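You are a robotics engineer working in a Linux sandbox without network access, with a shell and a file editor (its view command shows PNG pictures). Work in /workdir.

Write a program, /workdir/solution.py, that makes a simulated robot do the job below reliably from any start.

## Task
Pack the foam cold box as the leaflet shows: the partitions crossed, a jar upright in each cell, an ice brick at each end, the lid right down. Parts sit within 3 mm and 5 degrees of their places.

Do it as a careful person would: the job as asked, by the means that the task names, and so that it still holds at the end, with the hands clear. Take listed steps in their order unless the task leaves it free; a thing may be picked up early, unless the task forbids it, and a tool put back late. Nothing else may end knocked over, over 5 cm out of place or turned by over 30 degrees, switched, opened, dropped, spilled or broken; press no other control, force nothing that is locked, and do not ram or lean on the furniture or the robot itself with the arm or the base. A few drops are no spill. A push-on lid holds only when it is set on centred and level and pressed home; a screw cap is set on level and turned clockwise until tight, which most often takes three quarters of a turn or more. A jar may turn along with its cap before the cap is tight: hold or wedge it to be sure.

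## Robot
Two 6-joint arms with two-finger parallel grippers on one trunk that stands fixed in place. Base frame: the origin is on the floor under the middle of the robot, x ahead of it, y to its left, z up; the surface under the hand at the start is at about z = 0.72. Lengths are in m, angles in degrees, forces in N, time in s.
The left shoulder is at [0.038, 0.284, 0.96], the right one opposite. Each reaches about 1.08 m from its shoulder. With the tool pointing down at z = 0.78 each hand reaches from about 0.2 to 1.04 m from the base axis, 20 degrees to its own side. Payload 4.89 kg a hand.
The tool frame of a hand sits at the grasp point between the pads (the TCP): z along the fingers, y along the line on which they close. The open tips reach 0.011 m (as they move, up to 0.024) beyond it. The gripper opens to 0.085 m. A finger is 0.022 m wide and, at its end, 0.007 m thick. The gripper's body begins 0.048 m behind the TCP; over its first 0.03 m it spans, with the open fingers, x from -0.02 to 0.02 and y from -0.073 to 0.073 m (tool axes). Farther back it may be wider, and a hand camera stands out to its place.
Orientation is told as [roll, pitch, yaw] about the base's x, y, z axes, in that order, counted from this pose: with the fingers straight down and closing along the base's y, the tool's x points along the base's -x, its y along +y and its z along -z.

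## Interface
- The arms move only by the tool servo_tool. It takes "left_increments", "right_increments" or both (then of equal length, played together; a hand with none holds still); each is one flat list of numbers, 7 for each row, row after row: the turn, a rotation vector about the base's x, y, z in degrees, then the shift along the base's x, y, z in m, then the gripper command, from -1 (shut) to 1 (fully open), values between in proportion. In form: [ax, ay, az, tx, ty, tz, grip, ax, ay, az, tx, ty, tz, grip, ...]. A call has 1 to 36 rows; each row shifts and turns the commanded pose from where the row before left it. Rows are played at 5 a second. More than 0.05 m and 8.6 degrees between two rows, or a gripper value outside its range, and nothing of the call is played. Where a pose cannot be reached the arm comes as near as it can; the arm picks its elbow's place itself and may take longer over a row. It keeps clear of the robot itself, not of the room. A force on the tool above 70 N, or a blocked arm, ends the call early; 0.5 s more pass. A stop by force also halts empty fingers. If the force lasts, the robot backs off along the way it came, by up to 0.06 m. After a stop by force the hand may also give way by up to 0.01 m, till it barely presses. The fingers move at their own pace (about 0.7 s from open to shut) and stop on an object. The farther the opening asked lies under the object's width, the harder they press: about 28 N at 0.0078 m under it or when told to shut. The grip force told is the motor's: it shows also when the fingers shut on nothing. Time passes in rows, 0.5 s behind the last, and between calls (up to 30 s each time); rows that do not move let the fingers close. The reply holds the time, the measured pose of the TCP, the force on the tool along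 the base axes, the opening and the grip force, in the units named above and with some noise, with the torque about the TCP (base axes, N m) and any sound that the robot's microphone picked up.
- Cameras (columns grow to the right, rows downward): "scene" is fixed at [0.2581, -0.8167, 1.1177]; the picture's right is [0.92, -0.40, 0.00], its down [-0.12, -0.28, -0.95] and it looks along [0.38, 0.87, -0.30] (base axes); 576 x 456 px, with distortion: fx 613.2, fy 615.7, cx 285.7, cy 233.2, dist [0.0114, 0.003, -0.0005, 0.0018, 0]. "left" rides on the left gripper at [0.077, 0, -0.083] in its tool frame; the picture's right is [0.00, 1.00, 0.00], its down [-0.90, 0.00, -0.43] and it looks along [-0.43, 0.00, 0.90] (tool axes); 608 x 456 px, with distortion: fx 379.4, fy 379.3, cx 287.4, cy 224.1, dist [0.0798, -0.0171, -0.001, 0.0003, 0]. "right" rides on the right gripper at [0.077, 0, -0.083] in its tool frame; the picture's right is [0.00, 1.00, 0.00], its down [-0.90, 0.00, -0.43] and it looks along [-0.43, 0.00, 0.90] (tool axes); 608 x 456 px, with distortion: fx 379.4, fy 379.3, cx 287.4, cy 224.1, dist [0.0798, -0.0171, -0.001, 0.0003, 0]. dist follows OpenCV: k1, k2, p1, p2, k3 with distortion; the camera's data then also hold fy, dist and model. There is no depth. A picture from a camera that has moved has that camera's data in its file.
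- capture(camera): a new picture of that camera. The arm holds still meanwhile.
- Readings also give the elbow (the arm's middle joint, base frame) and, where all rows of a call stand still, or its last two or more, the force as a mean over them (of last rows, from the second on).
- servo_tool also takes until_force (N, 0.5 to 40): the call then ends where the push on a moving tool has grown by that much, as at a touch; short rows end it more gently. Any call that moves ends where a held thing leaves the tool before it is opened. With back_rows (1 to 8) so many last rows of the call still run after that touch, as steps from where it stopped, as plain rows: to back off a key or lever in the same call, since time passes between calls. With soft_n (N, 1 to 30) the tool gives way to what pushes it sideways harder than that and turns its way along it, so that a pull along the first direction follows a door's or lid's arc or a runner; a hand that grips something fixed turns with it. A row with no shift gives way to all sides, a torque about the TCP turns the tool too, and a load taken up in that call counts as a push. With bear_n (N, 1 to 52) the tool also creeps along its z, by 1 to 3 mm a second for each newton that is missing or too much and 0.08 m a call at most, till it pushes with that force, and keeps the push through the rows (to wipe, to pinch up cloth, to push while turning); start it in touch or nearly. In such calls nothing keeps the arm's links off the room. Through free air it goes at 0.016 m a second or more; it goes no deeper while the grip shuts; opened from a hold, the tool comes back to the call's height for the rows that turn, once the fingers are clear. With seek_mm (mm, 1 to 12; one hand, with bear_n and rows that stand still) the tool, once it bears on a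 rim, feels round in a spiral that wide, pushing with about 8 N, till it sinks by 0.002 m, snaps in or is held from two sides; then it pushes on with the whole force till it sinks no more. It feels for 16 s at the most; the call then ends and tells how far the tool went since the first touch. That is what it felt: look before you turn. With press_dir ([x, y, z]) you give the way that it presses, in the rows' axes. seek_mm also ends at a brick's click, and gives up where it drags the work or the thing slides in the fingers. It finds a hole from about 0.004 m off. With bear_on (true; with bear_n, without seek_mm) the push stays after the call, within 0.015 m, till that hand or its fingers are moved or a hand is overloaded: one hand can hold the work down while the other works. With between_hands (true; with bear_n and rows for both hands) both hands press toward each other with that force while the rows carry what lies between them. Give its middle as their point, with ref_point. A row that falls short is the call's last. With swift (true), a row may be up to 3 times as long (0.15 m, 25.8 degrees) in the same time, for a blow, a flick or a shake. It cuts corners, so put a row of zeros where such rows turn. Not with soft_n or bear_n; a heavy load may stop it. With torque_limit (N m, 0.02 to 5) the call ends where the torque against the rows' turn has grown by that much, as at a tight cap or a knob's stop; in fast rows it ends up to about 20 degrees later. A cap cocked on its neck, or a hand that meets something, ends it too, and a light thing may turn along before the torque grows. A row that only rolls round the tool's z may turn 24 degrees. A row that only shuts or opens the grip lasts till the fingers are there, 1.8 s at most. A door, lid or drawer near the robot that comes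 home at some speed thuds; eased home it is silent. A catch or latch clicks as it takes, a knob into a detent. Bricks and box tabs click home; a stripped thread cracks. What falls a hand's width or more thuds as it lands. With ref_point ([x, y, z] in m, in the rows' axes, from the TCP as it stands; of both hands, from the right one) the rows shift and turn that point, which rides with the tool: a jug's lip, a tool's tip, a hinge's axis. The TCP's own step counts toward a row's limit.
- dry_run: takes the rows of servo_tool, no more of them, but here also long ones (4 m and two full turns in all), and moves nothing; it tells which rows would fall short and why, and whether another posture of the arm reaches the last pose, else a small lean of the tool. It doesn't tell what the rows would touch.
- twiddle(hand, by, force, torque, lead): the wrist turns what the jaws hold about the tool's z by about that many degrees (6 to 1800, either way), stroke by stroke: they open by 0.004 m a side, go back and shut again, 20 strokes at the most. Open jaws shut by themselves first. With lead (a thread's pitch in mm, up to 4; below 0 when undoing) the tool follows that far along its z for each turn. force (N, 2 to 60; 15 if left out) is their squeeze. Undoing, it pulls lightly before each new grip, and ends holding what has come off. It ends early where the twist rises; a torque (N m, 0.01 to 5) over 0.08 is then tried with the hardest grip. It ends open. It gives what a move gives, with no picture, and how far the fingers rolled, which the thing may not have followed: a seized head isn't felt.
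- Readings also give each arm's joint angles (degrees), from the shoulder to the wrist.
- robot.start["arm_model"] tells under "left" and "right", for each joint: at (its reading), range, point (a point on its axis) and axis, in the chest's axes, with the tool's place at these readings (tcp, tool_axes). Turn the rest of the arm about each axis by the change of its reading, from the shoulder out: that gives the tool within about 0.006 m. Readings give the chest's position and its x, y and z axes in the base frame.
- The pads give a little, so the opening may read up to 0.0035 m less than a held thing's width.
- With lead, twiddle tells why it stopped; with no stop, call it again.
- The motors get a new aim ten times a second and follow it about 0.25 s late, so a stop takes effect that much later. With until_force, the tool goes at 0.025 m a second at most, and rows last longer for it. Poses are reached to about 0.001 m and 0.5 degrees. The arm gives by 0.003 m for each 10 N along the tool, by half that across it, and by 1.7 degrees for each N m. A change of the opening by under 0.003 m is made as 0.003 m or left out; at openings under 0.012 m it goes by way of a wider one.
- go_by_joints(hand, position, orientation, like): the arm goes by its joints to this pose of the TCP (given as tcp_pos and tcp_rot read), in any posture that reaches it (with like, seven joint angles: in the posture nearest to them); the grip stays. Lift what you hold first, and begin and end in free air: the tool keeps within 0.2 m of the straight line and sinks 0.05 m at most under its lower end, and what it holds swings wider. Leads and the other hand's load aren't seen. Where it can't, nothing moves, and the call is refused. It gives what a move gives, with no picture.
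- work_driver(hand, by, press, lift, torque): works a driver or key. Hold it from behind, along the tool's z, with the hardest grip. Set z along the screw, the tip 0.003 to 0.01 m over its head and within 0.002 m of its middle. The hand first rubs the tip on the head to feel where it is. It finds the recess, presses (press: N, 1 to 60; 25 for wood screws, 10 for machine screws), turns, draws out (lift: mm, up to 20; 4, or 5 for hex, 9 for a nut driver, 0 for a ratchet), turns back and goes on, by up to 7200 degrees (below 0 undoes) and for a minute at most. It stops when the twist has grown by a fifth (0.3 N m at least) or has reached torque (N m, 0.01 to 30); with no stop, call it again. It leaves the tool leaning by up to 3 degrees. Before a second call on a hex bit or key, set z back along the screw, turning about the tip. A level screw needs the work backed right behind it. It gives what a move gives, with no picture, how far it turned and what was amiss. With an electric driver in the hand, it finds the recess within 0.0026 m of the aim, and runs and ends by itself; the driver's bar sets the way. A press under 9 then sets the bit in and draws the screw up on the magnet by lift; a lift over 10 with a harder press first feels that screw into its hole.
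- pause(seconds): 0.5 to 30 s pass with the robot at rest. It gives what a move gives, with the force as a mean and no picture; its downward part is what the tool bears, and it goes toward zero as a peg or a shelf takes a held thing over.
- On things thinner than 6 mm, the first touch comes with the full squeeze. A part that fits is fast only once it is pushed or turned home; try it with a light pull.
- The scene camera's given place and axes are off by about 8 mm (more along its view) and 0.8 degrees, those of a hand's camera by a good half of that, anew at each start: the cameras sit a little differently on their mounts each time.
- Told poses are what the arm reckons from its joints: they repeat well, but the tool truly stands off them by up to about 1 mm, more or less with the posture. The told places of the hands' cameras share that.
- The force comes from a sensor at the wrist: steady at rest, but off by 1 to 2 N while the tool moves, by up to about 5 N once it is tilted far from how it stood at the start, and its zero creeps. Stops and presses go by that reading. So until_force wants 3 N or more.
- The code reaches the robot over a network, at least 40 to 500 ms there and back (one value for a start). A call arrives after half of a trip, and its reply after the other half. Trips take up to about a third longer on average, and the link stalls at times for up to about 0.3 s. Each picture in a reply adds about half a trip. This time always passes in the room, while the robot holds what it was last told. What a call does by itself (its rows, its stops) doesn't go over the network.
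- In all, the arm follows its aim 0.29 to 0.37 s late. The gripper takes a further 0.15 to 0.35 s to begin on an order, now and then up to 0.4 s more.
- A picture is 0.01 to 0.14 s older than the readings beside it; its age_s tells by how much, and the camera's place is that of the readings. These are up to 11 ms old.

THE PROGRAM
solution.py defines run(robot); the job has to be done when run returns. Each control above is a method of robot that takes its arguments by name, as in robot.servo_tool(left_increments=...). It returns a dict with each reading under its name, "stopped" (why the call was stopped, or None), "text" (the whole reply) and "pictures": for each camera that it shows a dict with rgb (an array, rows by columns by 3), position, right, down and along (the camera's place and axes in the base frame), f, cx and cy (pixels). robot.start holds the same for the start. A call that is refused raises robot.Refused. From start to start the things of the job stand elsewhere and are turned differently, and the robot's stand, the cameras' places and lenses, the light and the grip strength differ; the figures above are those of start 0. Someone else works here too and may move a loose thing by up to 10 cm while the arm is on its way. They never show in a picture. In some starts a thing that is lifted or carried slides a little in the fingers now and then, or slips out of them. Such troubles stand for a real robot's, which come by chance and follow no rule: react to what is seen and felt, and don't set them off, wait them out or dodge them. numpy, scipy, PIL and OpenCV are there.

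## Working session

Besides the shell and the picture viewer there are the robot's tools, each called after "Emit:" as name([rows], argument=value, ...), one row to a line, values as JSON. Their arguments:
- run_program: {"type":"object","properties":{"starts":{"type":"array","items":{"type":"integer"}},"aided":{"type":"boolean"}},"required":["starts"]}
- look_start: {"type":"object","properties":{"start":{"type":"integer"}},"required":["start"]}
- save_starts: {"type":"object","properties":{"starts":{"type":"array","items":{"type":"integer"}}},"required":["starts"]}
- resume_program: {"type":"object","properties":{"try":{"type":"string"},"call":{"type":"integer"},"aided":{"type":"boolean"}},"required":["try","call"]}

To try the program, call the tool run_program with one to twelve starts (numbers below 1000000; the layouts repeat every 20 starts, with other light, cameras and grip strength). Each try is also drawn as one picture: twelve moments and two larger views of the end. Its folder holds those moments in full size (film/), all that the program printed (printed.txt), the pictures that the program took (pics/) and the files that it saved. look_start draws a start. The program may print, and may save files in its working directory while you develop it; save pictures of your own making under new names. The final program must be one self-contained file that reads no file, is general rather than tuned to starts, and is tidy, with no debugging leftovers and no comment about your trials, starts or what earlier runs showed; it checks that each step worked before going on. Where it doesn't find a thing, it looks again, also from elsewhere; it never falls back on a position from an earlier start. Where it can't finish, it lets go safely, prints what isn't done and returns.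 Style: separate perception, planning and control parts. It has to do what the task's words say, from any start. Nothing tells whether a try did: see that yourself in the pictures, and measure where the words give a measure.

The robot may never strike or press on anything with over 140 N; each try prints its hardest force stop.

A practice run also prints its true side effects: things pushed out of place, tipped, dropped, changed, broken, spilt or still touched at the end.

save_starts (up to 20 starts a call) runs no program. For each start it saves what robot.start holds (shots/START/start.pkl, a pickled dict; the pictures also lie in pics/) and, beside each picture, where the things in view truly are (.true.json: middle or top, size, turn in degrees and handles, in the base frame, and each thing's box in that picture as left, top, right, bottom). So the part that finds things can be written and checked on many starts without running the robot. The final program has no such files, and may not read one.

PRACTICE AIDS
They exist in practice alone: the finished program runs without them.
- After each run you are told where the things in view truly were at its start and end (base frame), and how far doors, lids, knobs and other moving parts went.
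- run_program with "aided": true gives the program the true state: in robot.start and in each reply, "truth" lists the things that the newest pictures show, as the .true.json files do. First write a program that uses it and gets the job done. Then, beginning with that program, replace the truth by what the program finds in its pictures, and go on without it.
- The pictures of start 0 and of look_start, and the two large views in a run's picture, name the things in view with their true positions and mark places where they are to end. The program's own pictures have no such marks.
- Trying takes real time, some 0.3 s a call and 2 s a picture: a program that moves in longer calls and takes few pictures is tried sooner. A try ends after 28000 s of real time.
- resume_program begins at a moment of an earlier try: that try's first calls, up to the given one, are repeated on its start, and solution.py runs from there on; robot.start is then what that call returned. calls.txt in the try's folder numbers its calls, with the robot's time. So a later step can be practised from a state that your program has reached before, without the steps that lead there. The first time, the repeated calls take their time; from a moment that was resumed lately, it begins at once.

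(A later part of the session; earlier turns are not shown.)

```bash
cd /workdir && cat src/f_job.py
```

```text
# ============================================================================
# The job.
# ============================================================================

STANDING = np.array([0.006, 0.006, 0.0015, 0.1, 0.1, 4.0])
TRACKING = np.array([0.002, 0.002, 0.0005, 0.1, 0.1, 1.0])


class Packer:
    def __init__(self, robot):
        self.hands = [Hand(robot, "left"), Hand(robot, "right")]
        self.active = self.hands[0]
        self.box = None
        self.packed = {}    # place: pose in the box's frame
        self.undone = list(CONTENTS)
        self.seen = {shape: [] for shape in HANDLING}
        self.homes = {shape: [] for shape in HANDLING}  # where parts were taken from
        self.tried = []     # tool poses from which a part could not be taken
        self.lid_home = None    # where the lid lay when it was first taken
        self.sweep = [(hand, np.array([x, y * hand.outward, TABLE + 0.06])) for x, y in SWEEP for hand in self.hands]

    def other(self, hand):
        return self.hands[hand is self.hands[0]]

    def use(self, hand):
        self.other(hand).park()
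        self.active = hand
        return hand

    def nearer_hand(self, pose):
        return self.hands[int(pose[1, 3] < self.box[1, 3])]

    # ---- The box

    def without_contents(self, view):
        view = view.without_parts()
        for place, pose in self.packed.items():
            if place.shape not in PARTITIONS:
                points = apply(pose, place.shape.points)
                points[:, 2] = np.maximum(points[:, 2], BOX.top)
                view.hide(apply(self.box, points), margin=2)
        return view

    def box_guesses(self, hand):
        if self.box is not None:
            yield self.box
        for point in sorted((point for owner, point in self.sweep if owner is hand), key=lambda point: abs(point[1])):
            fits = detect(BOX, hand.look_from(viewpoint(point, 0.42)), point, 0.28, leeway=FREE, most=4)
            yield from (facing(on_table(fit.pose), 90) for fit in fits[:2] if fit.support > 0.4)

    def find_box(self, hand):
        """Measures the box from above, searching for it if need be; gives the view and the fit."""
        options = {} if hand.calibrated else dict(leeway=FREE, rises=np.arange(-0.016, 0.017, 0.004), wide=False)
        for guess in self.box_guesses(hand):
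            for _ in range(3):
                view = hand.look_from(box_viewpoint(guess, *OVERHEAD_VIEW))
                fit = spot(BOX, view.without_parts(), guess, **options)
                if fit is None:
                    break
                settled, guess = misplacement(BOX, fit.pose, guess) < 0.02, on_table(fit.pose)
                if settled:
                    self.box = guess
                    return view, fit
        raise Setback("the box is not to be seen")

    def calibrate(self, hand):
        """Finds how the hand's camera truly sits, from views of the box."""
        hand.mount = np.eye(4)
        views, fits = ([item] for item in self.find_box(hand))
        hand.mount, box, misfit = calibrate(views, fits)
        for station in CALIBRATION_VIEWS:
            view = hand.look_from(box_viewpoint(box, *station))
            fit = spot(BOX, view, box, FREE, rises=(-0.003, 0, 0.003), wide=False)
            if fit:
                views.append(view)
                fits.append(fit)
                hand.mount, box, misfit = calibrate(views, fits)
        if len(views) > 4 and misfit > 0.6:
            hand.mount, box, misfit = min((calibrate(views[:left_out] + views[left_out + 1:], fits[:left_out] + fits[left_out + 1:])
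                                           for left_out in range(len(views))), key=lambda result: result[2])
        if len(views) < 4 or misfit > 1.2:
            raise Setback(f"the {hand.side} camera's views of the box disagree")
        self.box, hand.calibrated = box, True

    def track_box(self, hand, view):
        """Updates the box's pose from a near view, else from above; tells whether it still stands where it stood."""
        before = self.box
        fit = spot(SHADED_BOX, self.without_contents(view), before, TRACKING, wide=False)
        if fit is None or misplacement(BOX, fit.pose, before) > 0.005:
            self.find_box(hand)
            return misplacement(BOX, self.box, before) < 0.002
        self.box = on_table(fit.pose)
        return True

    def look_into_box(self, hand):
        """Views from above and aslant, each with the box's pose as it shows there."""
        above, _ = self.find_box(hand)
        views = [(above, self.box)]
        for station in INSPECTION_VIEWS:
            view = hand.look_from(box_viewpoint(self.box, *station))
            fit = spot(BOX, view.without_parts(), self.box, TRACKING, wide=False)
            if fit:
                views.append((view, levelled(fit.pose)))
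        if len(views) < 2:
            raise Setback("the box does not stay in its place")
        return views

    def inspect(self, views):
        """Notes what stands in the box, and which places are not yet right."""
        for place in reversed(CONTENTS):
            if place.shape in PARTITIONS and any(other.shape is JAR for other in self.packed):
                break
            fits = [(box, fit_packed(place.shape, view, box @ place.pose)) for view, box in views]
            pose = consensus(place.shape, [relative(box, fit.pose) for box, fit in fits if fit])
            self.packed.pop(place, None)
            if pose is not None:
                self.packed[place] = pose
        self.undone = [place for place in CONTENTS if place not in self.packed
                       or misplacement(place.shape, self.packed[place], place.pose) > HANDLING[place.shape].tolerance]

    # ---- Finding and taking a part

    def loose(self, pose):
        return not inside(self.box, pose)

    def survey(self, hand, point):
        view = self.use(hand).look_from(viewpoint(point, 0.42))
        for shape, poses in self.seen.items():
            if any(place.shape is shape and place not in self.packed for place in CONTENTS + [LID_PLACE]):
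                for fit in detect(shape, view, point, 0.28, leeway=STANDING):
                    if (self.loose(fit.pose) and convincing(shape, fit, view)
                            and all(apart(fit.pose, pose) > 0.03 for pose in poses)):
                        poses.append(at_height(levelled(fit.pose), shape.rest))
        return view

    def sightings(self, shape):
        """Where such a part may be: first as last seen, then from new looks all over the table."""
        poses, stops = self.seen[shape], self.sweep
        if self.homes[shape]:
            stops = sorted(stops, key=lambda stop: np.linalg.norm(stop[1] - self.homes[shape][-1][:3, 3]))
        for stop in [None] + stops:
            if stop:
                view = self.survey(*stop)
                if not poses:
                    self.seek_fallen(shape, view, stop[1])
            poses.sort(key=lambda pose: pose[0, 3])
            while poses:
                yield poses.pop(0)

    def seek_fallen(self, shape, view, point):
        """Notes a lid that lies askew in this view, or stands up a jar or brick that lies there."""
        if shape is LID:
            pose = find_lid([view], point, 0.28)
            if pose is not None:
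                self.note(LID, pose)
        elif shape in (JAR, BRICK) and self.homes[JAR]:
            pose = self.examine(shape, fit_fallen(shape, [view], self.scene(), upright(*point), 0.22, 0.28, loose=True))
            if pose is not None:
                self.stand_up(shape, pose)

    def forget(self, shape, pose):
        self.seen[shape][:] = [other for other in self.seen[shape] if apart(other, pose) > 0.03]

    def note(self, shape, pose):
        self.forget(shape, pose)
        self.seen[shape].append(pose)

    def measure(self, hand, shape, guess):
        """A part's pose from close by, following it if it is not quite at `guess`; None if it isn't seen."""
        handling = HANDLING[shape]
        for _ in range(3):
            station = top_of(shape, guess), handling.distance, 0 if shape.round else wrap(yaw_of(guess) - handling.look_turn)
            if shape is LID:
                pose = find_lid([hand.look_from(viewpoint(*station, lean)) for lean in (0, -28)], guess[:3, 3], 0.16)
            else:
                fit = spot(shape, hand.look_from(viewpoint(*station, 10)), guess, STANDING, wanted=self.loose)
                pose = fit and levelled(fit.pose)
            if pose is None:
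                return None
            if misplacement(shape, pose, guess) < 0.015:
                return upright(*pose[:3, 3]) if shape.round else facing(pose, 15)
            guess = pose
        return None

    def target(self, place, yaw):
        """A place's pose now, turned the way that suits a hand which comes with this yaw."""
        return facing(self.box @ place.pose, np.clip(yaw, -20, 20))

    def choose_lean(self, hand, place, pose):
        target = self.target(place, yaw_of(pose))
        for lean in (0, 10, -10, 18, -18, 26, -26):
            tool = tool_on_part(place.shape, lean)
            if hand.reaches([at_height(pose, CARRY) @ tool, at_height(target, CARRY) @ tool, target @ tool]):
                return lean
        return None

    def grasp(self, hand, shape, pose, lean):
        """Goes down on a part, looking once more on the way, and shuts on it."""
        approach, tool = HANDLING[shape].approach, tool_on_part(shape, lean)
        hand.rise()
        hand.opening = approach
        hand.travel(pose @ upright(z=max(0.045, TRAVEL - (pose @ tool)[2, 3])) @ tool)
        hand.move(pose @ upright(z=0.045) @ tool)
        fit = refine(shape, pose, hand.look(), (0.0007, 0.002, 0.0007, 0.02, 0.02, 1.0), (5, 3, 2.5, 2.5))
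        if fit.support < 0.45 or misplacement(shape, fit.pose, pose) > 0.005:
            raise Setback(f"the {shape.name} is no longer where it was")
        hand.move(fit.pose @ upright(z=0.04) @ tool)
        if not hand.feel_toward(fit.pose @ tool, 6):
            self.tried.append(fit.pose @ tool)
            raise Setback(f"the fingers met something on the way to the {shape.name}")
        self.shut_on(hand, shape, fit.pose, tool)

    def shut_on(self, hand, shape, pose, tool, width=None):
        """Shuts on a part from the tool pose `tool` in its frame, across its usual width or the one given."""
        opening, handling = hand.opening, HANDLING[shape]
        widths, release = ((width - 0.005, width + 0.004), opening) if width else (handling.widths, handling.release)
        for squeeze in handling.squeezes:
            hand.set_opening(squeeze)
            if hand.holds(*widths):
                held = np.linalg.inv(tool)
                held[[0, 2], 3] = relative(hand.pose, pose)[[0, 2], 3]
                hand.load = Load(shape, held, pose, release)
                return
            hand.set_opening(opening)
        raise Setback(f"the fingers did not get hold of the {shape.name}")

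    def take(self, place):
        """Finds a part for this place and lifts it; gives the hand that has it."""
        shape = place.shape
        for guess in self.sightings(shape):
            hand = self.use(self.nearer_hand(guess))
            pose = self.measure(hand, shape, guess)
            if pose is not None and shape in (JAR, BRICK):
                self.forget(shape, pose)
                standing, pose = pose, unhindered(shape, pose, self.obstacles(), self.tried)
                if pose is None:
                    self.stand_up(shape, standing)
            lean = None if pose is None else self.choose_lean(hand, place, pose)
            if lean is not None:
                self.note(shape, pose)
                self.grasp(hand, shape, pose, lean)
                self.homes[shape] = [home for home in self.homes[shape] if apart(home, pose) > 0.03] + [pose]
                hand.rise()
                self.forget(shape, pose)
                return hand
        raise Setback(f"no {shape.name} is to be seen within reach")

    # ---- Packing

    def let_go(self, hand):
        """Opens the fingers. A jar's cap may cling to a pad: a fresh grip lower down frees it."""
        load, hand.load = hand.load, None
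        pose, gap = hand.pose @ load.pose, hand.pose[:3, 1] * (load.release - hand.width) / 2
        hand.set_opening(load.release)
        for _ in range(2):
            if load.shape is JAR and clings(JAR, hand.look(), pose, gap):
                hand.lower(upright(z=-0.002) @ hand.aim, 8)
                hand.set_opening(0)
                hand.set_opening(load.release)
            else:
                break

    def put_back(self, hand):
        """Sets the load down at its origin, or on a free spot if something is in the way there."""
        load, shape = hand.load, hand.load.shape
        others = (pose for pose in self.resting_poses(hand) if apart(pose, load.origin) > 0.03) if shape in (JAR, BRICK) else ()
        for pose in itertools.islice(itertools.chain([load.origin], others), 4):
            tool, foot = pose @ np.linalg.inv(load.pose), foot_of(shape, pose)
            hand.travel(upright(z=CARRY - foot) @ tool)
            hand.lower(upright(z=-0.002 if shape in PARTITIONS else TABLE - 0.006 - foot) @ tool, 5)
            if foot_of(shape, hand.pose @ load.pose) < foot + 0.025:
                break
        self.let_go(hand)
        if shape is LID or tilt_of(pose) < 1:
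            self.note(shape, pose)

    def push_home(self, hand, shape, pose, lean, forces):
        """Presses on a part that should stand at `pose`; tells whether it is then felt to be right down."""
        summit = shape.points[:, 2].max()
        tool = pose @ pointing((HANDLING[shape].along, 0, summit), 0, lean) @ upright(z=-tip_length(0))
        return any(abs(hand.press(tool, force) - pose[2, 3] - summit) < 0.002 for force in forces)

    def insert(self, hand, place):
        load, shape = hand.load, place.shape
        taken_at = yaw_of(load.origin)

        def tool_for(height, shift=(0, 0)):
            target = self.target(place, taken_at) @ upright(*shift)
            return at_height(target, height) @ np.linalg.inv(load.pose)

        for shift in [(0, 0), (0, 0), (0.0015, 0), (-0.0015, 0), (0, 0.0015), (0, -0.0015)]:
            hand.travel(tool_for(CARRY))
            view = hand.look()
            if shape not in PARTITIONS:
                fit = fit_held(shape, view, hand.pose @ load.pose)
                if fit.support < 0.55:
                    raise Setback(f"the {shape.name} sits badly in the fingers")
                load.pose = relative(hand.pose, fit.pose)
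            hand.hide_load(view)
            if not self.track_box(hand, view):
                continue
            hand.move(tool_for(CARRY - 0.004, shift))
            descend = hand.lower if shape in PARTITIONS else hand.set_down
            touched = descend(tool_for(TABLE + FLOOR - 0.006, shift), 6)
            excess = (hand.pose @ load.pose)[2, 3] - TABLE - FLOOR
            if touched and excess < 0.022:
                self.let_go(hand)
                if shape in PARTITIONS and excess > 0.002:
                    if not self.push_home(hand, shape, self.target(place, taken_at), hand.lean, (8, 16)):
                        raise Setback(f"the {shape.name} is not right down")
                return
        raise Setback(f"the {shape.name} does not go in")

    def reseat(self, hand, place):
        """Shifts a part that stands in its cell, but not in the middle of it."""
        shape = place.shape
        target = self.target(place, 0)
        pose = facing(self.box @ self.packed[place], yaw_of(target))
        tool = tool_on_part(shape, self.choose_lean(hand, place, pose) or 0)
        hand.rise()
        hand.opening = HANDLING[shape].release
        hand.travel(at_height(pose @ tool, TRAVEL))
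        if hand.lower(pose @ tool, 5):
            hand.move(upright(z=0.001) @ hand.aim)
        self.shut_on(hand, shape, pose, tool)
        tool = np.linalg.inv(hand.load.pose)
        hand.move(upright(z=0.004) @ pose @ tool)
        hand.move(upright(z=0.004) @ target @ tool)
        hand.set_down(upright(z=-0.005) @ target @ tool, 5)
        self.let_go(hand)

    # ---- A jar or brick that has fallen over

    def scene(self):
        return [(BOX, self.box), *[(place.shape, self.box @ pose) for place, pose in self.packed.items()],
                *[(shape, pose) for shape, poses in self.seen.items() for pose in poses]]

    def obstacles(self):
        return cloud(self.scene(), 0.004)[0]

    def examine(self, shape, guess):
        """The pose of a part seen lying at about `guess`, from three sides; None if there is none."""
        for _ in range(2):
            if guess is None:
                break
            hand, centre = self.use(self.nearer_hand(guess)), apply(guess, shape.middle)
            views = [hand.look_from(viewpoint(centre, *station)) for station in FALLEN_VIEWS]
            guess = fit_fallen(shape, views, self.scene(), upright(*centre), 0.05, 0.05, self.loose(upright(*centre)))
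            if guess is not None and np.linalg.norm(apply(guess, shape.middle) - centre) < 0.05:
                return sharpen(shape, guess, views)
        return None

    def choose_pickup(self, shape, pose):
        """A hand and its grip: if possible one from which the part can be stood up, else any that shifts it."""
        near = self.nearer_hand(pose)
        for margin in (0.001, -0.002):
            grips = list(itertools.islice(pickups(shape, pose, self.obstacles(), self.tried, margin), 80))
            for hand, choosy in ((near, True), (self.other(near), True), (near, False)):
                usable = (grip for grip in grips if not choosy or handovers(shape, grip, hand.outward) is not None)
                for grip in itertools.islice(usable, 8):
                    if self.use(hand).reaches([upright(z=0.12) @ pose @ grip.tool, pose @ grip.tool]):
                        return hand, grip
        return None, None

    def free_spots(self, shape):
        """Where there may be room for a part: where others were taken from, beside those and in front of the box."""
        def amid(*shapes):
            return np.mean([home[:3, 3] for kind in shapes for home in self.homes[kind]], axis=0)

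        spots = list(self.homes[shape])
        if self.homes[JAR]:
            spots += [upright(*amid(JAR), yaw) for yaw in (0, 90)]
        front = min(home[0, 3] for homes in self.homes.values() for home in homes)
        spots += [upright(x, self.box[1, 3] + y, TABLE, 90) for x in (front, front - 0.03) for y in (-0.04, 0.04)]
        rack = upright(*amid(*PARTITIONS), yaw_of(self.homes[SHORT_CARD][0]))
        return spots + [rack @ upright(x, 0, 0, 90) for x in (-0.1, 0.1)]

    def resting_poses(self, hand):
        """Where the hand can set its jar or brick down, the best first."""
        shape, grip = hand.load.shape, Grip(np.linalg.inv(hand.load.pose), hand.width, hand.load.release, 0)
        for pose in resting_places(shape, grip, self.free_spots(shape), self.obstacles()):
            if hand.reaches([upright(z=CARRY - TABLE) @ pose @ grip.tool, pose @ grip.tool]):
                yield pose

    def choose_resting_place(self, hand):
        pose = next(self.resting_poses(hand), None)
        if pose is None:
            raise Setback(f"there is no room for the {hand.load.shape.name}")
        hand.load.origin = pose

    def close_in(self, hand, shape, pose, grip, standoff):
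        """Comes at a part along the fingers and shuts on it; backs off if that fails."""
        tool = pose @ grip.tool
        hand.opening = grip.opening
        hand.travel(tool @ upright(z=-standoff))
        try:
            if not hand.feel_toward(tool, 5):
                raise Setback(f"the fingers met something on the way to the fallen {shape.name}")
            self.shut_on(hand, shape, pose, grip.tool, grip.width)
        except Setback:
            self.tried.append(tool)
            hand.move(tool @ upright(z=-standoff))
            raise

    def hand_over(self, giver, grip, turn):
        """Has the other hand take the part by this grip, above where it is to stand; gives that hand."""
        taker, load = self.other(giver), giver.load
        giver.move(at_height(giver.aim, max(giver.aim[2, 3], TABLE + 0.18)))
        for share in (0, 0.5, 1):
            pose = upright(*(1 - share) * load.origin[:2, 3] + (share * 0.58, 0), TABLE + 0.18) @ turn
            if giver.reaches([pose @ np.linalg.inv(load.pose)]):
                giver.travel(pose @ np.linalg.inv(load.pose))
                if taker.reaches([pose @ grip.tool]):
                    break
        else:
            raise Setback(f"the hands cannot pass the {load.shape.name}")
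        self.close_in(taker, load.shape, pose, grip, 0.07)
        giver.load = None
        giver.set_opening(load.release)
        giver.move(giver.aim @ upright(z=-0.08))
        self.choose_resting_place(self.use(taker))
        return taker

    def drag(self, shape, pose):
        """Draws a part away from what it lies against with the finger tips; gives where it should then be."""
        hand, points = self.use(self.nearer_hand(pose)), apply(pose, shape.skin(0.004)[0])
        top = points[points[:, 2] > points[:, 2].max() - 0.004].mean(axis=0)
        away = way_out(shape, pose, self.obstacles())
        if away is None:
            return None
        tool = pointing(top + (0, 0, tip_length(0)), wrap(np.degrees(np.arctan2(away[1], away[0]))))
        if not hand.reaches([at_height(tool, TRAVEL), tool]):
            return None
        hand.rise()
        hand.opening = 0
        hand.travel(at_height(tool, TRAVEL))
        hand.lower(upright(z=-0.012) @ tool, 4)
        hand.lower(frame(0.028 * away) @ hand.aim, 15)
        hand.rise()
        return frame(0.028 * away) @ pose

    def stand_up(self, shape, pose):
        """Picks up a part that lies at `pose` and stands it on a free spot; tells whether it could be got at."""
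        hand, grip = self.choose_pickup(shape, pose)
        if hand is None and self.loose(pose @ frame(shape.middle)):
            pose = self.examine(shape, self.drag(shape, pose))
            hand, grip = (None, None) if pose is None else self.choose_pickup(shape, pose)
        if hand is None:
            return False
        tool = pose @ grip.tool
        self.close_in(hand, shape, pose, grip, max(0.05, (tool[2, 3] - TRAVEL) / tool[2, 2]))
        hand.rise()
        self.choose_resting_place(hand)
        for passing in handovers(shape, grip, hand.outward) or []:
            hand = self.hand_over(hand, *passing)
        self.put_back(hand)
        return True

    def empty_out(self, views):
        """Takes out a jar or brick that has fallen into the box or against it; tells whether there was one."""
        for shape in (BRICK, JAR):
            if self.homes[shape] and any(place.shape is shape and place not in self.packed for place in CONTENTS):
                guess = fit_fallen(shape, views, self.scene(), self.box, 0.13, 0.085, loose=False)
                near = guess is not None and inside(self.box, guess @ frame(shape.middle), 0.02)
                pose = self.examine(shape, guess) if near else None
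                if pose is not None:
                    if not self.stand_up(shape, pose):
                        raise Setback(f"the fallen {shape.name} cannot be got at")
                    return True
        return False

    # ---- The lid

    def box_unmoved(self, hand):
        """Has the free hand look at the box under the hovering lid."""
        watcher = self.other(hand)
        view = watcher.look_from(viewpoint(top_of(BOX, self.box), 0.42, wrap(yaw_of(self.box), 90 * hand.outward), 35))
        view.hide(apply(hand.pose @ hand.load.pose, LID.points))
        fit = refine(BOX, self.box, self.without_contents(view), TRACKING, (5, 3, 2.5, 2.5))
        return fit.weakest > 0.4 and misplacement(BOX, fit.pose, self.box) < 0.005

    def close_box(self):
        """Sets the lid on and presses it home."""
        if self.active is not self.hands[0]:
            self.find_box(self.use(self.hands[0]))
        hand = self.take(LID_PLACE)
        origin = hand.load.origin
        if self.lid_home is None:
            self.lid_home = origin
        tool = np.linalg.inv(hand.load.pose)
        beside = upright(min(origin[0, 3], self.box[0, 3]), origin[1, 3], CARRY, yaw_of(origin))
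        for _ in range(3):
            hand.travel(beside @ tool)
            target = self.target(LID_PLACE, yaw_of(origin))
            hand.travel(at_height(target, CARRY + 0.04) @ tool)
            if self.box_unmoved(hand):
                break
            hand.travel(beside @ tool)
            self.find_box(self.other(hand))
            self.other(hand).park()
        else:
            raise Setback("the box does not stay in its place")
        hand.move(at_height(target, CARRY) @ tool)
        hand.lower(at_height(target, TABLE + BOX.top + 0.001) @ tool, 4)
        hand.set_opening(LID_GUIDE)
        hand.lower(upright(z=-0.012) @ target @ tool, 8, pace=0.0025)
        self.let_go(hand)
        if not self.push_home(hand, LID, target, hand.lean, (25, 40)):
            raise Setback("the lid is not right down")

    def clear_box(self):
        """Takes a lid that has come to lie on or against the box back to where it lay at first."""
        hand = self.nearer_hand(self.lid_home)
        poses = (self.measure(self.use(hand), LID, guess) for guess in self.sightings(LID))
        pose = next((pose for pose in poses if pose is not None), None)
        if pose is None:
            return
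        self.seen[LID][:] = [pose]
        if apart(pose, self.lid_home) > 0.03 and clearance(LID, pose, cloud([(BOX, self.box)], 0.004)[0]) < 0.03:
            self.grasp(hand, LID, pose, self.choose_lean(hand, LID_PLACE, pose) or 0)
            self.seen[LID].clear()
            hand.load.origin = facing(self.lid_home, np.clip(yaw_of(pose), -20, 20))
            self.put_back(hand)

    # ---- The whole

    def step(self):
        """Looks at how things stand and does the next thing; tells whether that finished the job."""
        for hand in reversed(self.hands):
            if not hand.calibrated:
                self.calibrate(self.use(hand))
        if self.lid_home is not None:
            self.clear_box()
        views = self.look_into_box(self.use(self.active))
        self.inspect(views)
        if self.empty_out([view for view, _ in views]):
            return False
        if not self.undone:
            self.close_box()
            return True
        place = self.undone[0]
        if place in self.packed:
            self.reseat(self.active, place)
        else:
            self.insert(self.take(place), place)
        return False

    def make_safe(self, withdraw):
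        """Sets down whatever is held and withdraws the hands."""
        for hand in self.hands:
            for _ in range(3):
                try:
                    if hand.load:
                        self.use(hand)
                        self.put_back(hand)
                    withdraw(hand)
                    break
                except Setback as setback:
                    print(f"Setback: {setback}.")

    def run(self):
        setbacks, done = Counter(), False
        for _ in range(40):
            try:
                done = self.step()
            except Setback as setback:
                print(f"Setback: {setback}.")
                setbacks[str(setback)] += 1
                self.make_safe(Hand.rise)
            if done or any(count > (1 if "to be seen" in text else 6) for text, count in setbacks.items()):
                break
        self.make_safe(Hand.park)
        missing = ", ".join(place.shape.name for place in self.undone + [LID_PLACE])
        print("Done: the box is packed and the lid is right down." if done else f"Not in place: {missing}.")


def run(robot):
    Packer(robot).run()
```

```bash
cd /workdir && cat devwrap.py t32.py t30.py; cat exp.sh build.sh; ls exp; cat exp/e6.py; ls runs | tail -30
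```

```text
# ---- development logging only
import pickle, traceback, time as _time
_LOG, _SHOTS, _EV = [], [], []
_NAMES = {'foam cold box': BOX, 'foam lid': LID, 'short partition': SHORT_CARD, 'long partition': LONG_CARD, 'crab roe jar': JAR, 'blue ice brick': BRICK}
_T = [None]
_stack = lambda: '/'.join(f.name for f in traceback.extract_stack()[:-2] if f.filename == traceback.extract_stack()[-1].filename and f.name not in ('run', 'step', '_w', '_play', '_look', '<genexpr>', '<listcomp>', 'travel'))
def _err(shape, pose):
    best = None
    for t in _T[0] or []:
        if _NAMES.get(t['name']) is shape:
            c = t['centre']; T = upright(c[0], c[1], c[2] - t['size'][2] / 2, t['yaw'] + (90 if shape is BRICK else 0))
            d = relative(T, pose) if not shape.round else relative(upright(*T[:3, 3]), pose)
            e = [round(float(x), 1) for x in (*d[:3, 3] * 1000, 0 if shape.round else wrap(yaw_of(d)))]
            if best is None or np.hypot(*e[:2]) < np.hypot(*best[:2]): best = e
    return best
def _ev(*a): _EV.append((len(_LOG), len(_SHOTS) - 1, ' '.join(str(x) for x in a)))
def _fit(shape, f): return 'None' if f is None else 'v%.2f s%.2f w%.2f err %s' % (f.visible, f.support, f.weakest, _err(shape, f.pose))
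def _wrap(name, fn):
    real = globals()[name]
    def _w(*a, **k):
        r = real(*a, **k); fn(r, *a, **k); return r
    globals()[name] = _w
_wrap('spot', lambda r, shape, *a, **k: _ev('spot', _stack(), shape.name, _fit(shape, r)))
def _lid(r, views, *a):
    T = [t for t in _T[0] or [] if t['name'] == 'foam lid']
    _ev('lid', _stack(), len(views), r is not None and (apply(r, (0, 0, .03)).round(3), round(tilt_of(r), 1), T and (((apply(r, (0, 0, .03)) - T[0]['centre']) * 1000).round(1), round(wrap(yaw_of(r) - T[0]['yaw']), 1))), T and T[0]['tilt'])
_wrap('find_lid', _lid)
_wrap('fit_held', lambda r, shape, *a, **k: _ev('held', shape.name, _fit(shape, r), 'tilt %.1f' % tilt_of(r.pose)))
_wrap('fit_packed', lambda r, shape, view, pose: r and _ev('packed', shape.name, _fit(shape, r)))
_wrap('calibrate', lambda r, v, f: _ev('calib', len(v), (r[0][:3, 3] * 1000).round(1), _err(BOX, r[1]), 'rms %.2f' % r[2]))
_wrap('clings', lambda r, *a: _ev('clings', r))
_wrap('consensus', lambda r, shape, poses: poses and _ev('consensus', shape.name, len(poses), [tuple((p[:2, 3] * 1000).round(1).tolist()) for p in poses], r is not None))
def _refine(r, shape, *a, **k):
    caller = traceback.extract_stack()[-3].name
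    if hasattr(Packer, caller): _ev('refine', caller, shape.name, _fit(shape, r))
_wrap('refine', _refine)
def _note(shape, matched, share, pose):
    c = apply(pose, shape.middle); T = [t for t in _T[0] or [] if _NAMES.get(t['name']) is shape]
    t = min(T, key=lambda t: np.linalg.norm(c - t['centre'])) if T else None
    _ev('fallen', _stack(), shape.name, 'm%.0f s%.2f' % (matched, share), c.round(3), 'tilt %.0f' % tilt_of(pose), t and ('err', ((c - t['centre']) * 1000).round(0), t['tilt']))
_cp = Packer.choose_pickup
def _w(s, shape, pose):
    h, g = _cp(s, shape, pose)
    if h is None: _ev('pickup none'); return h, g
    t = pose @ g.tool
    _ev('pickup', h.side, 'lean %.0f twist %.0f slant %.0f' % (180 - tilt_of(t), twist_of(t), g.slant), g.width, round(g.opening, 3), apply(g.tool, (0, 0, tip_length(g.width))).round(3)); return h, g
Packer.choose_pickup = _w
_ho = Packer.hand_over
def _w(s, giver, g, turn):
    _ev('handover', giver.side, 'slant %.0f twists %.0f %.0f' % (g.slant, twist_of(turn @ np.linalg.inv(giver.load.pose)), twist_of(turn @ g.tool)), g.width, round(g.opening, 3), apply(g.tool, (0, 0, tip_length(g.width))).round(3))
    return _ho(s, giver, g, turn)
Packer.hand_over = _w
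_DROPS = 0
_LIDS = 0
_print = print
def print(*a): _ev('PRINT', *a); _print(*a)
_press = Hand.press
def _w(s, tool, force):
    r = _press(s, tool, force); _ev('press', force, round(r, 4)); return r
Hand.press = _w
class _Robot:
    def __init__(s, r): s.r = r; s.start = r.start; s.Refused = r.Refused; s.hands = {}; _T[0] = r.start.get('truth'); s.n = 0; s.loads = []; s.rows = 0
    def sabotage(s, k):
        if not hasattr(s, 'rng'):
            s.rng = np.random.default_rng(int(s.start['pictures']['left']['rgb'].sum())); s.drops = {int(i): s.rng.uniform(3.5, 15) for i in s.rng.choice(8, _DROPS, replace=False)}
        side = 'left' if 'left_increments' in k else 'right'; h = s.hands[side]; tag = _stack()
        if not h.load or h.load.shape in PARTITIONS or 'stand_up' in tag or not tag.startswith(('take/rise', 'insert/move', 'close_box/move')): return
        if not any(l is h.load for l in s.loads):
            s.loads.append(h.load); s.rows = 0
            if h.load.shape is LID:
                s.drops = {}
                if sum(l.shape is LID for l in s.loads) <= _LIDS: s.drops[len(s.loads) - 1] = (s.rng.integers(2) + (h.pose[0, 3] > 9), s.rng.uniform(.15, .85))
        if h.load.shape is LID:
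            s.rows += 1; inc = np.reshape(k[side + '_increments'], (-1, 7)); at = s.drops.get(len(s.loads) - 1)
            if at and (inc[:, 4].sum() < -.15 or (at[0] == 0 and s.rng.random() < .5 and len(inc) > 4)):
                j = int(at[1] * len(inc)); inc = np.vstack([inc, np.tile([0, 0, 0, 0, 0, 0, inc[0, 6]], (3, 1))]); inc[j:j + 3, 6] = 2 * (h.width + 0.006) / .085 - 1
                k[side + '_increments'] = inc[:36].ravel().tolist(); del s.drops[len(s.loads) - 1]; _ev('PRINT Setback-dropper', 'lid', j, len(inc))
            return
        at = s.drops.get(len(s.loads) - 1); inc = np.reshape(k[side + '_increments'], (-1, 7))
        if at is not None and s.rows + len(inc) > at:
            j = max(int(at - s.rows), 0); inc = np.vstack([inc, np.tile([0, 0, 0, 0, 0, 0, -1.], (3, 1))]); inc[j:j + 3, 6] = 2 * (h.width + 0.004) / .085 - 1
            k[side + '_increments'] = inc[:36].ravel().tolist(); del s.drops[len(s.loads) - 1]; _ev('PRINT Setback-dropper', h.load.shape.name, tag, j, len(inc))
        s.rows += len(inc)
    def servo_tool(s, **k):
        if _DROPS or _LIDS: s.sabotage(k)
        o = s.r.servo_tool(**k); _T[0] = o.get('truth'); s.n += 1
        side = 'left' if 'left_increments' in k else 'right'; inc = np.reshape(k[side + '_increments'], (-1, 7))
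        _LOG.append(dict(side=side, tag=_stack(), n=s.n, w=(inc[0, 6] + 1) / 2 * .085, kw={a: b for a, b in k.items() if 'incr' not in a}, o=o)); return o
    def dry_run(s, **k):
        o = s.r.dry_run(**k); s.n += 1
        if 'fall short' in o['text']: _ev('dry', o['text'][:150])
        return o
    def capture(s, camera):
        o = s.r.capture(camera=camera); _T[0] = o.get('truth'); s.n += 1
        p = dict(o['pictures'][camera]); p.pop('rgb'); h = s.hands[camera]
        _SHOTS.append(dict(name=_stack(), side=camera, pic=p, truth=_T[0], tcp=h.pose, w=h.width, mount=h.mount, call=len(_LOG), n=s.n, box=s.packer.box,
                           load=h.load and (h.load.shape.name, h.load.pose))); return o
def run(robot):
    r = _Robot(robot); r.packer = p = Packer(r); r.hands = {h.side: h for h in p.hands}
    try: p.run()
    except Exception: _ev('CRASH', traceback.format_exc()); raise
    finally: pickle.dump(dict(log=_LOG, shots=_SHOTS, ev=_EV), open('meta.pkl', 'wb'))
import pickle,glob,sys,numpy as np
for r in sorted(sum((glob.glob('runs/%s'%a) for a in sys.argv[1:]),[])):
    m=pickle.load(open(r+'/meta.pkl','rb')); L=m['log']; print(r)
    ev={}
    for c,k,t in m['ev']:
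        if t.startswith('PRINT Setback'): ev.setdefault(c,[]).append(t[13:30])
    def T(i):
        for j in range(i,-1,-1):
            for t in L[j]['o'].get('truth') or []:
                if t['name']=='foam lid': return t
    i=0
    while i<len(L):
        l=L[i]
        if 'shut_on' in l['tag'] and l['tag'].startswith(('close_box','clear_box')):
            t=T(i); s=l['side']; line='  %d %s %s t%d:'%(i,l['tag'][:5],t['centre'],t['tilt'])
            while i<len(L) and 'let_go' not in L[i]['tag'] and ('look_from' not in L[i]['tag'] or 'unmoved' in L[i]['tag']):
                o=L[i]['o']
                if L[i]['side']==s: line+=' %s[%.0f]%.1f/%.1f%s'%('*' if any('dropper' in e for e in ev.get(i,[])) else '',L[i]['w']*1000,o[s+'_gripper_width']*1000,o[s+'_gripper_force'],'!' if 'left the tool' in (o['stopped'] or '') else '')
                i+=1
                if any('dropper' not in e for e in ev.get(i,[])): line+=' LOST'; break
            print(line)
        i+=1
import pickle,glob,sys,numpy as np
for r in sorted(sum((glob.glob('runs/%s*'%a) for a in sys.argv[1:]),[])):
    try: m=pickle.load(open(r+'/meta.pkl','rb'))
    except Exception: continue
    L=m['log']
    def T(i,name):
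        for j in range(i,-1,-1):
            for t in L[j]['o'].get('truth') or []:
                if t['name']==name: return t
    for i,l in enumerate(L):
        if l['tag'].startswith('close_box/let_go') and not L[i-1]['tag'].startswith('close_box/let_go'):
            j=i
            while L[j+1]['tag'].startswith('close_box/let_go'): j+=1
            a,b,c,box=T(i-1,'foam lid'),T(j,'foam lid'),T(j+1,'foam lid'),T(i-1,'foam cold box')
            if not box: continue
            y=np.radians(box['yaw']); R=np.array([[np.cos(y),np.sin(y),0],[-np.sin(y),np.cos(y),0],[0,0,1]])
            f=lambda t:'%s y%d t%d'%((R@(np.array(t['centre'])-box['centre'])*1000).round(0).astype(int)-(0,0,57),(t['yaw']-box['yaw']+90)%180-90,t['tilt'])
            o=L[i-1]['o']; s=l['side']
            print(r[5:],i,s[0],'w',o[s+'_gripper_width'],o[s+'_gripper_force'],'z',o[s+'_tcp_pos'][2],np.round(o[s+'_tcp_rot']),'stop' if o['stopped'] else '-',f(a),'->',f(b),'->',f(c))
#!/bin/bash
cd /workdir; cat src/[a-f]_*.py exp/$1.py > solution.py; python3 -c "import solution"
#!/bin/bash
cd /workdir; cat src/[a-f]_*.py > solution.py; [ "$1" = dev ] && sed "s/^_DROPS = 0/_DROPS = ${2:-0}/; s/^_LIDS = 0/_LIDS = ${3:-0}/" devwrap.py >> solution.py; python3 -c "import solution"; wc -l solution.py
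e1.py
e2.py
e3.py
e4.py
e5.py
e6.py
e7.py
def run(robot):
    L=Hand(robot,'left'); L.opening=0.04; R=Hand(robot,'right'); last={}
    real=robot.servo_tool
    class W:
        Refused=robot.Refused
        def servo_tool(s,**k):
            o=real(**k); last['o']=o; return o
        def capture(s,**k): return robot.capture(**k)
    L.robot=W()
    lid=lambda:[(t['centre'],t['size'],t['tilt']) for t in last['o']['truth'] if t['name']=='foam lid']
    base=L.aim.copy(); print(base[:3,3])
    for w in (19,0,23,20)*7:
        L.opening=w/1000; line='%d:'%w
        for k in range(3):
            st=L.play(L.aim,np.zeros(2)); line+=' %.1f/%.1f%s'%(L.width*1000,L.grip_force,'!' if st else '')
        for k in range(4):
            st=L.play(upright(z=0.04)@base,np.r_[np.ones(2)/2,0]); line+=' up %.1f/%.1f%s'%(L.width*1000,L.grip_force,'!' if st else '')
        print(line,lid()[0][0])
        L.lower(base,4); L.set_opening(0.04); L.move(base)
    print('\n'*3000)
017_start54
018_start50
019_start50
020_start42
020_start44
020_start45
020_start46
020_start47
020_start48
020_start49
020_start50
020_start51
020_start52
020_start53
020_start54
021_start48
022_start48
023_start48
024_start17
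024_start42
024_start45
024_start46
024_start48
024_start53
024_start55
024_start56
024_start57
024_start61
024_start70
024_start87
```

```bash
cd /workdir && python3 t32.py '024_*' | head -150
```

```text
runs/024_start17
  192 close [0.796, 0.312, 0.759] t0: [20]21.6/5.7 [20]21.2/2.2 [20]21.2/2.8 *[20]20.0/0.0 [20]20.0/0.0 LOST
  216 clear [0.636, 0.016, 0.806] t30: [20]24.0/9.3 [20]21.2/1.9 [20]21.6/3.1 [20]22.4/4.1
  246 close [0.795, 0.314, 0.759] t0: [20]22.4/7.6 [20]21.2/2.2 *[27]20.0/0.1 [20]20.0/0.1 LOST
  277 close [0.778, 0.313, 0.759] t0: [20]22.4/7.4 [20]21.2/1.8 [20]21.2/2.8 *[20]20.0/0.1 [20]20.0/0.0 LOST
  291 clear [0.726, 0.107, 0.797] t32: [20]22.8/7.2 [20]21.2/4.3 [20]21.2/3.4 [20]21.2/3.2 [20]22.4/5.3
  308 close [0.796, 0.312, 0.759] t0: [20]21.6/4.8 [20]21.2/3.3 [20]21.2/2.8 [20]21.2/3.5 [20]21.2/2.4 [20]20.8/2.8 [25]25.2/1.1 [25]26.0/2.0
runs/024_start42
  152 close [0.808, 0.251, 0.759] t0: [20]21.9/9.0 [20]29.7/0.5 [20]19.5/0.1! [20]19.5/0.0 LOST
  166 close [0.808, 0.251, 0.759] t0: [20]21.9/8.5 [20]20.7/4.0 [20]20.7/4.4 *[20]19.5/0.0 [20]19.5/0.1 LOST
  179 clear [0.748, 0.096, 0.797] t17: [20]22.8/11.3 [20]21.3/3.1 [20]21.6/4.0 [20]21.6/3.9
  213 close [0.809, 0.252, 0.759] t0: [20]21.9/9.5 [20]20.7/4.4 [20]20.7/4.2 *[20]20.4/0.0 [20]20.4/0.0 LOST
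  226 clear [0.742, 0.154, 0.786] t12: [20]22.5/9.9 [20]20.7/4.0 [20]20.7/3.8 [20]20.7/3.9 [20]21.3/5.4
  243 close [0.81, 0.25, 0.759] t0: [20]21.9/9.2 [20]21.3/3.1 [20]21.3/3.3 *[20]20.1/0.1 [20]20.1/0.1 LOST
  259 clear [0.74, -0.074, 0.825] t3: [20]21.9/6.2 [20]21.3/3.8 [20]21.3/3.7 [20]21.3/4.1
  290 close [0.809, 0.251, 0.759] t0: [20]21.3/5.8 [20]20.7/3.9 [20]20.7/4.0 [20]20.7/4.2 [20]20.7/4.4 [20]20.7/3.4 [25]25.2/1.2 [25]26.1/3.2
runs/024_start45
  200 close [0.799, 0.374, 0.759] t0: [20]21.6/6.9 [20]20.8/3.5 [20]20.8/3.5 *[20]19.5/0.0 [20]19.5/0.2 LOST
runs/024_start46
  221 close [0.73, 0.435, 0.759] t0: [20]20.9/4.4 [20]20.9/3.8 [20]20.9/4.4 *[20]19.7/0.0 [20]19.7/0.0 LOST
  236 clear [0.677, 0.234, 0.809] t22: [20]22.1/9.5 [20]20.9/4.4 [20]19.7/0.0! [20]19.7/0.0 LOST
  247 clear [0.702, 0.297, 0.798] t18: [20]22.1/8.0 [20]20.9/4.9 [20]20.4/0.0! [20]20.4/0.1 LOST
  258 clear [0.696, 0.329, 0.797] t18: [20]21.1/5.3 [20]24.5/1.0! [20]19.7/0.1 [20]19.7/0.1 LOST
  269 clear [0.667, 0.308, 0.799] t19: [20]22.3/9.5 [20]30.0/0.3 [20]19.7/0.0! [20]19.7/0.0 LOST
  280 clear [0.682, 0.299, 0.802] t18: [20]20.9/4.1 [20]19.9/0.0! [20]19.9/0.2 LOST
  292 clear [0.678, 0.28, 0.805] t20: [20]20.9/5.5 [20]24.5/1.7! [20]19.9/0.0 [20]19.9/0.0 LOST
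runs/024_start48
  194 close [0.824, 0.327, 0.759] t4: [20]22.0/6.5 [20]21.2/4.1 *[20]19.6/0.1 [20]19.6/0.0 LOST
  212 close [0.74, 0.321, 0.767] t6: [20]22.0/7.7 [20]20.8/4.6 [20]20.8/4.1 *[20]20.4/0.0 [20]20.4/0.0 LOST
  225 clear [0.73, 0.206, 0.786] t13: [20]22.0/7.4 [20]21.2/5.1 [20]20.8/4.1 [20]20.8/4.2 [20]21.2/4.4
  242 close [0.822, 0.328, 0.759] t3: [20]22.0/8.0 [20]20.8/3.7 *[20]19.6/0.1 [20]19.6/0.1 LOST
  260 close [0.733, 0.321, 0.767] t7: [20]21.6/7.7 [20]20.8/4.1 [20]20.8/4.2 [20]20.8/3.9 [20]20.8/3.8 [20]20.8/4.4 [25]25.2/1.1 [25]26.0/4.5
runs/024_start53
  227 close [0.826, 0.355, 0.759] t0: [20]22.1/7.1 [20]21.2/4.6 [20]21.2/4.2 *[20]19.9/0.0 [20]19.9/0.0 LOST
  245 clear [0.715, 0.139, 0.806] t21: [20]22.9/11.3 [20]21.2/5.5 [20]20.8/4.8 [20]20.8/5.1
  324 close [0.825, 0.355, 0.759] t0: [20]21.6/8.0 [20]21.6/7.9 [20]21.2/4.8 *[20]19.5/0.1 [20]19.5/0.0 LOST
  347 clear [0.703, 0.019, 0.821] t1: [20]22.1/8.9 [20]21.2/5.5 [20]21.2/4.7 [20]21.2/5.1
  408 close [0.826, 0.354, 0.759] t0: [20]22.1/7.8 [20]21.2/4.1 [20]19.9/0.0! [20]19.9/0.0 LOST
  426 close [0.74, 0.355, 0.759] t0: [20]22.1/7.2 [20]21.2/4.5 [20]21.2/4.3 [20]21.2/4.3 [20]21.2/4.4 [20]21.2/4.3 [25]25.2/0.8 [25]26.0/3.2
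runs/024_start55
  218 close [0.751, 0.28, 0.759] t0: [20]22.1/6.2 [20]21.1/4.3 [20]21.1/4.0 *[20]20.1/0.1 [20]20.1/0.0 LOST
  231 clear [0.726, 0.086, 0.807] t21: [20]21.8/8.0 [20]21.1/5.5 [20]20.7/4.8 [20]20.7/5.5
  310 close [0.767, 0.308, 0.759] t0: [20]22.1/7.4 [20]21.1/4.3 [20]21.1/4.5 *[20]20.1/0.0 [20]20.1/0.0 LOST
  328 clear [0.724, 0.076, 0.806] t22: [20]23.1/11.7 [20]21.1/5.1 [20]20.7/4.3 [20]21.1/5.4
  345 close [0.752, 0.278, 0.759] t0: [20]21.1/7.2 [20]20.7/4.8 [20]20.7/5.1 *[20]20.4/0.0 [20]20.4/0.1 LOST
  358 clear [0.718, 0.082, 0.806] t21: [20]22.4/7.8 [20]21.1/4.5 [20]21.1/4.2 [20]21.1/5.0
  422 close [0.752, 0.281, 0.759] t0: [20]21.8/7.8 [20]21.1/4.6 [20]20.7/4.4 [20]20.7/4.8 [20]20.7/4.6 [20]21.1/4.7 [25]25.2/0.9 [25]25.8/3.8
runs/024_start56
  275 close [0.74, 0.315, 0.759] t0: [20]21.2/4.3 [20]21.2/4.5 [20]21.2/5.0 *[20]20.0/0.0 [20]20.0/0.1 LOST
  293 clear [0.718, 0.101, 0.808] t24: [20]20.8/5.9 [20]28.8/0.9! [20]20.4/0.1 [20]20.4/0.1 LOST
  310 clear [0.716, 0.108, 0.806] t23: [20]21.2/9.6 [20]21.2/3.8 [20]21.2/4.0 [20]21.2/4.4
  326 close [0.74, 0.315, 0.759] t0: [20]21.2/4.3 [20]21.2/4.1 [20]21.2/4.9 *[20]19.6/0.1 [20]19.6/0.1 LOST
  349 clear [0.72, -0.006, 0.824] t6: [20]22.8/15.4 [20]21.2/4.0 [20]21.2/4.6 [20]21.6/6.7
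  408 close [0.74, 0.315, 0.759] t0: [20]21.2/5.3 [20]21.2/4.7 [20]21.2/4.2 *[20]19.6/0.0 [20]19.6/0.0 LOST
  429 clear [0.711, 0.035, 0.819] t8: [20]26.0/25.1 [20]26.0/24.4 [40]40.0/0.0 [18]26.0/40.7 [18]26.0/41.6 [40]40.0/0.0 LOST
  443 clear [0.711, 0.035, 0.819] t8: [20]25.6/24.4 [20]21.6/10.6 [20]20.0/0.1! [20]20.0/0.0 LOST
  455 clear [0.734, 0.22, 0.759] t0: [20]21.2/4.0 [20]21.2/3.6 [20]21.2/4.6 [20]21.2/4.5
  485 close [0.741, 0.315, 0.759] t0: [20]20.8/5.8 [20]27.6/1.7! [20]20.0/0.1 [20]20.0/0.1 LOST
  502 close [0.741, 0.315, 0.759] t0: [20]20.4/23.4 [20]20.0/0.4! [20]20.0/0.0 LOST
runs/024_start57
  211 close [0.797, 0.314, 0.759] t0: [20]21.3/4.2 [20]21.3/3.6 [20]21.3/4.3 *[20]19.8/0.1 [20]19.8/0.1 LOST
  223 clear [0.706, 0.215, 0.793] t9: [20]21.3/4.6 [20]21.3/4.0 [20]21.3/4.0 [20]21.3/4.2
  238 close [0.795, 0.314, 0.759] t0: [20]20.9/5.7 [20]29.6/0.0! [20]20.1/0.1 LOST
  252 close [0.795, 0.313, 0.759] t0: [20]21.3/4.2 [20]21.3/3.7 *[20]19.8/0.1 [20]19.8/0.0 LOST
  268 close [0.709, 0.312, 0.769] t4: [20]21.3/3.4 [20]21.3/3.7 [20]21.3/3.9 *[20]20.1/0.0 [20]20.1/0.0 LOST
  286 close [0.702, 0.261, 0.767] t4: [20]21.3/4.6 [20]21.3/4.0 [20]21.3/3.9 [20]21.3/4.0 [20]21.3/3.5 [20]21.3/4.1 [25]25.1/0.5 [25]25.8/3.6
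runs/024_start61
  155 close [0.765, 0.295, 0.759] t0: [20]21.1/4.6 [20]20.8/4.3 [20]20.8/3.7 *[20]19.5/0.1 [20]19.5/0.0 LOST
  177 clear [0.703, 0.0, 0.824] t6: [20]22.9/14.0 [20]20.8/4.7 [20]20.8/4.0 [20]21.1/5.1
  284 close [0.764, 0.296, 0.759] t0: [20]20.8/4.6 [20]20.8/4.1 [20]20.8/4.4 *[20]19.5/0.0 [20]19.5/0.0 LOST
  296 clear [0.69, 0.227, 0.759] t0: [20]21.7/6.8 [20]28.8/0.1 [20]20.1/0.0! [20]20.1/0.0 LOST
  307 clear [0.683, 0.221, 0.759] t0: [20]21.1/4.9 [20]20.8/4.0 [20]20.8/4.1 [20]20.8/4.8
  323 close [0.764, 0.295, 0.759] t0: [20]21.1/3.8 [20]21.1/3.6 [20]21.1/3.9 *[20]20.1/0.1 [20]20.1/0.1 LOST
  344 clear [0.698, 0.036, 0.823] t8: [20]22.9/13.9 [20]21.1/4.1 [20]21.1/4.1 [20]21.7/7.9
  405 close [0.765, 0.295, 0.759] t0: [20]21.1/3.6 [20]21.1/4.2 [20]19.2/0.1! [20]19.2/0.0 LOST
  421 close [0.699, 0.295, 0.759] t0: [20]21.1/8.2 [20]20.8/0.6! [20]19.5/0.0 LOST
  435 close [0.702, 0.296, 0.759] t0: [20]21.1/6.3 [20]29.1/0.2! [20]20.5/0.1 LOST
runs/024_start70
  302 close [0.757, 0.308, 0.759] t0: [20]21.2/5.2 [20]21.2/3.8 [20]21.2/4.2 *[20]30.0/1.1! [20]20.4/0.1 [20]20.4/0.0 LOST
  321 clear [0.686, -0.053, 0.816] t3: [20]22.7/9.1 [20]21.6/5.8 [20]21.2/4.3 [20]22.0/6.4
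  427 close [0.756, 0.308, 0.759] t0: [20]21.6/7.9 [20]21.2/4.3 [20]21.2/4.2 *[20]20.4/0.0 [20]20.4/0.1 LOST
  440 clear [0.66, 0.179, 0.794] t17: [20]21.6/5.6 [20]21.2/4.8 [20]21.2/4.4 [20]21.2/4.8 [20]21.2/5.3
  457 close [0.757, 0.308, 0.759] t0: [20]21.2/5.4 [20]20.8/4.6 [20]20.8/5.0 *[20]19.6/0.0 [20]19.6/0.0 LOST
  475 clear [0.67, -0.039, 0.82] t3: [20]22.4/10.4 [20]21.2/6.2 [20]21.6/3.7 [20]21.6/4.6
  554 close [0.758, 0.307, 0.759] t0: [20]22.0/8.4 [20]20.8/4.3 [20]20.8/4.1 [20]20.8/4.5 [20]20.8/3.9 [20]20.8/3.9 [25]25.2/0.5 [25]26.0/3.8
runs/024_start87
  217 close [0.799, 0.336, 0.759] t0: [20]20.9/11.8 [20]20.0/0.0! [20]20.0/0.0 LOST
  230 close [0.803, 0.337, 0.759] t0: [20]20.9/4.6 [20]20.4/0.6! [20]20.4/0.2 LOST
  243 close [0.804, 0.337, 0.759] t0: [20]20.9/6.0 [20]20.4/4.0 [20]20.4/4.0 *[20]20.0/0.1 [20]20.0/0.1 LOST
  256 clear [0.739, 0.198, 0.798] t17: [20]20.9/5.8 [20]20.0/0.0! [20]20.0/0.1 LOST
  267 clear [0.737, 0.196, 0.799] t17: [20]20.9/6.2 [20]20.4/3.4 [20]20.4/3.5 [20]20.4/5.2
  302 close [0.805, 0.337, 0.759] t0: [20]29.5/0.1! [20]20.9/3.7 [20]20.9/2.9 [20]20.9/3.8 *[20]19.6/0.1 [20]19.6/0.0 LOST
  316 clear [0.725, 0.24, 0.789] t15: [20]20.4/14.4 [20]20.0/0.1! [20]19.6/0.0 LOST
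  327 clear [0.725, 0.24, 0.789] t15: [20]20.9/2.9 [20]20.9/3.1 [20]20.9/3.4 [20]21.1/3.9
  343 close [0.803, 0.336, 0.759] t0: [20]20.9/3.7 [20]20.9/3.1 [20]20.9/3.7 *[20]19.6/0.1 [20]19.6/0.1 LOST
```

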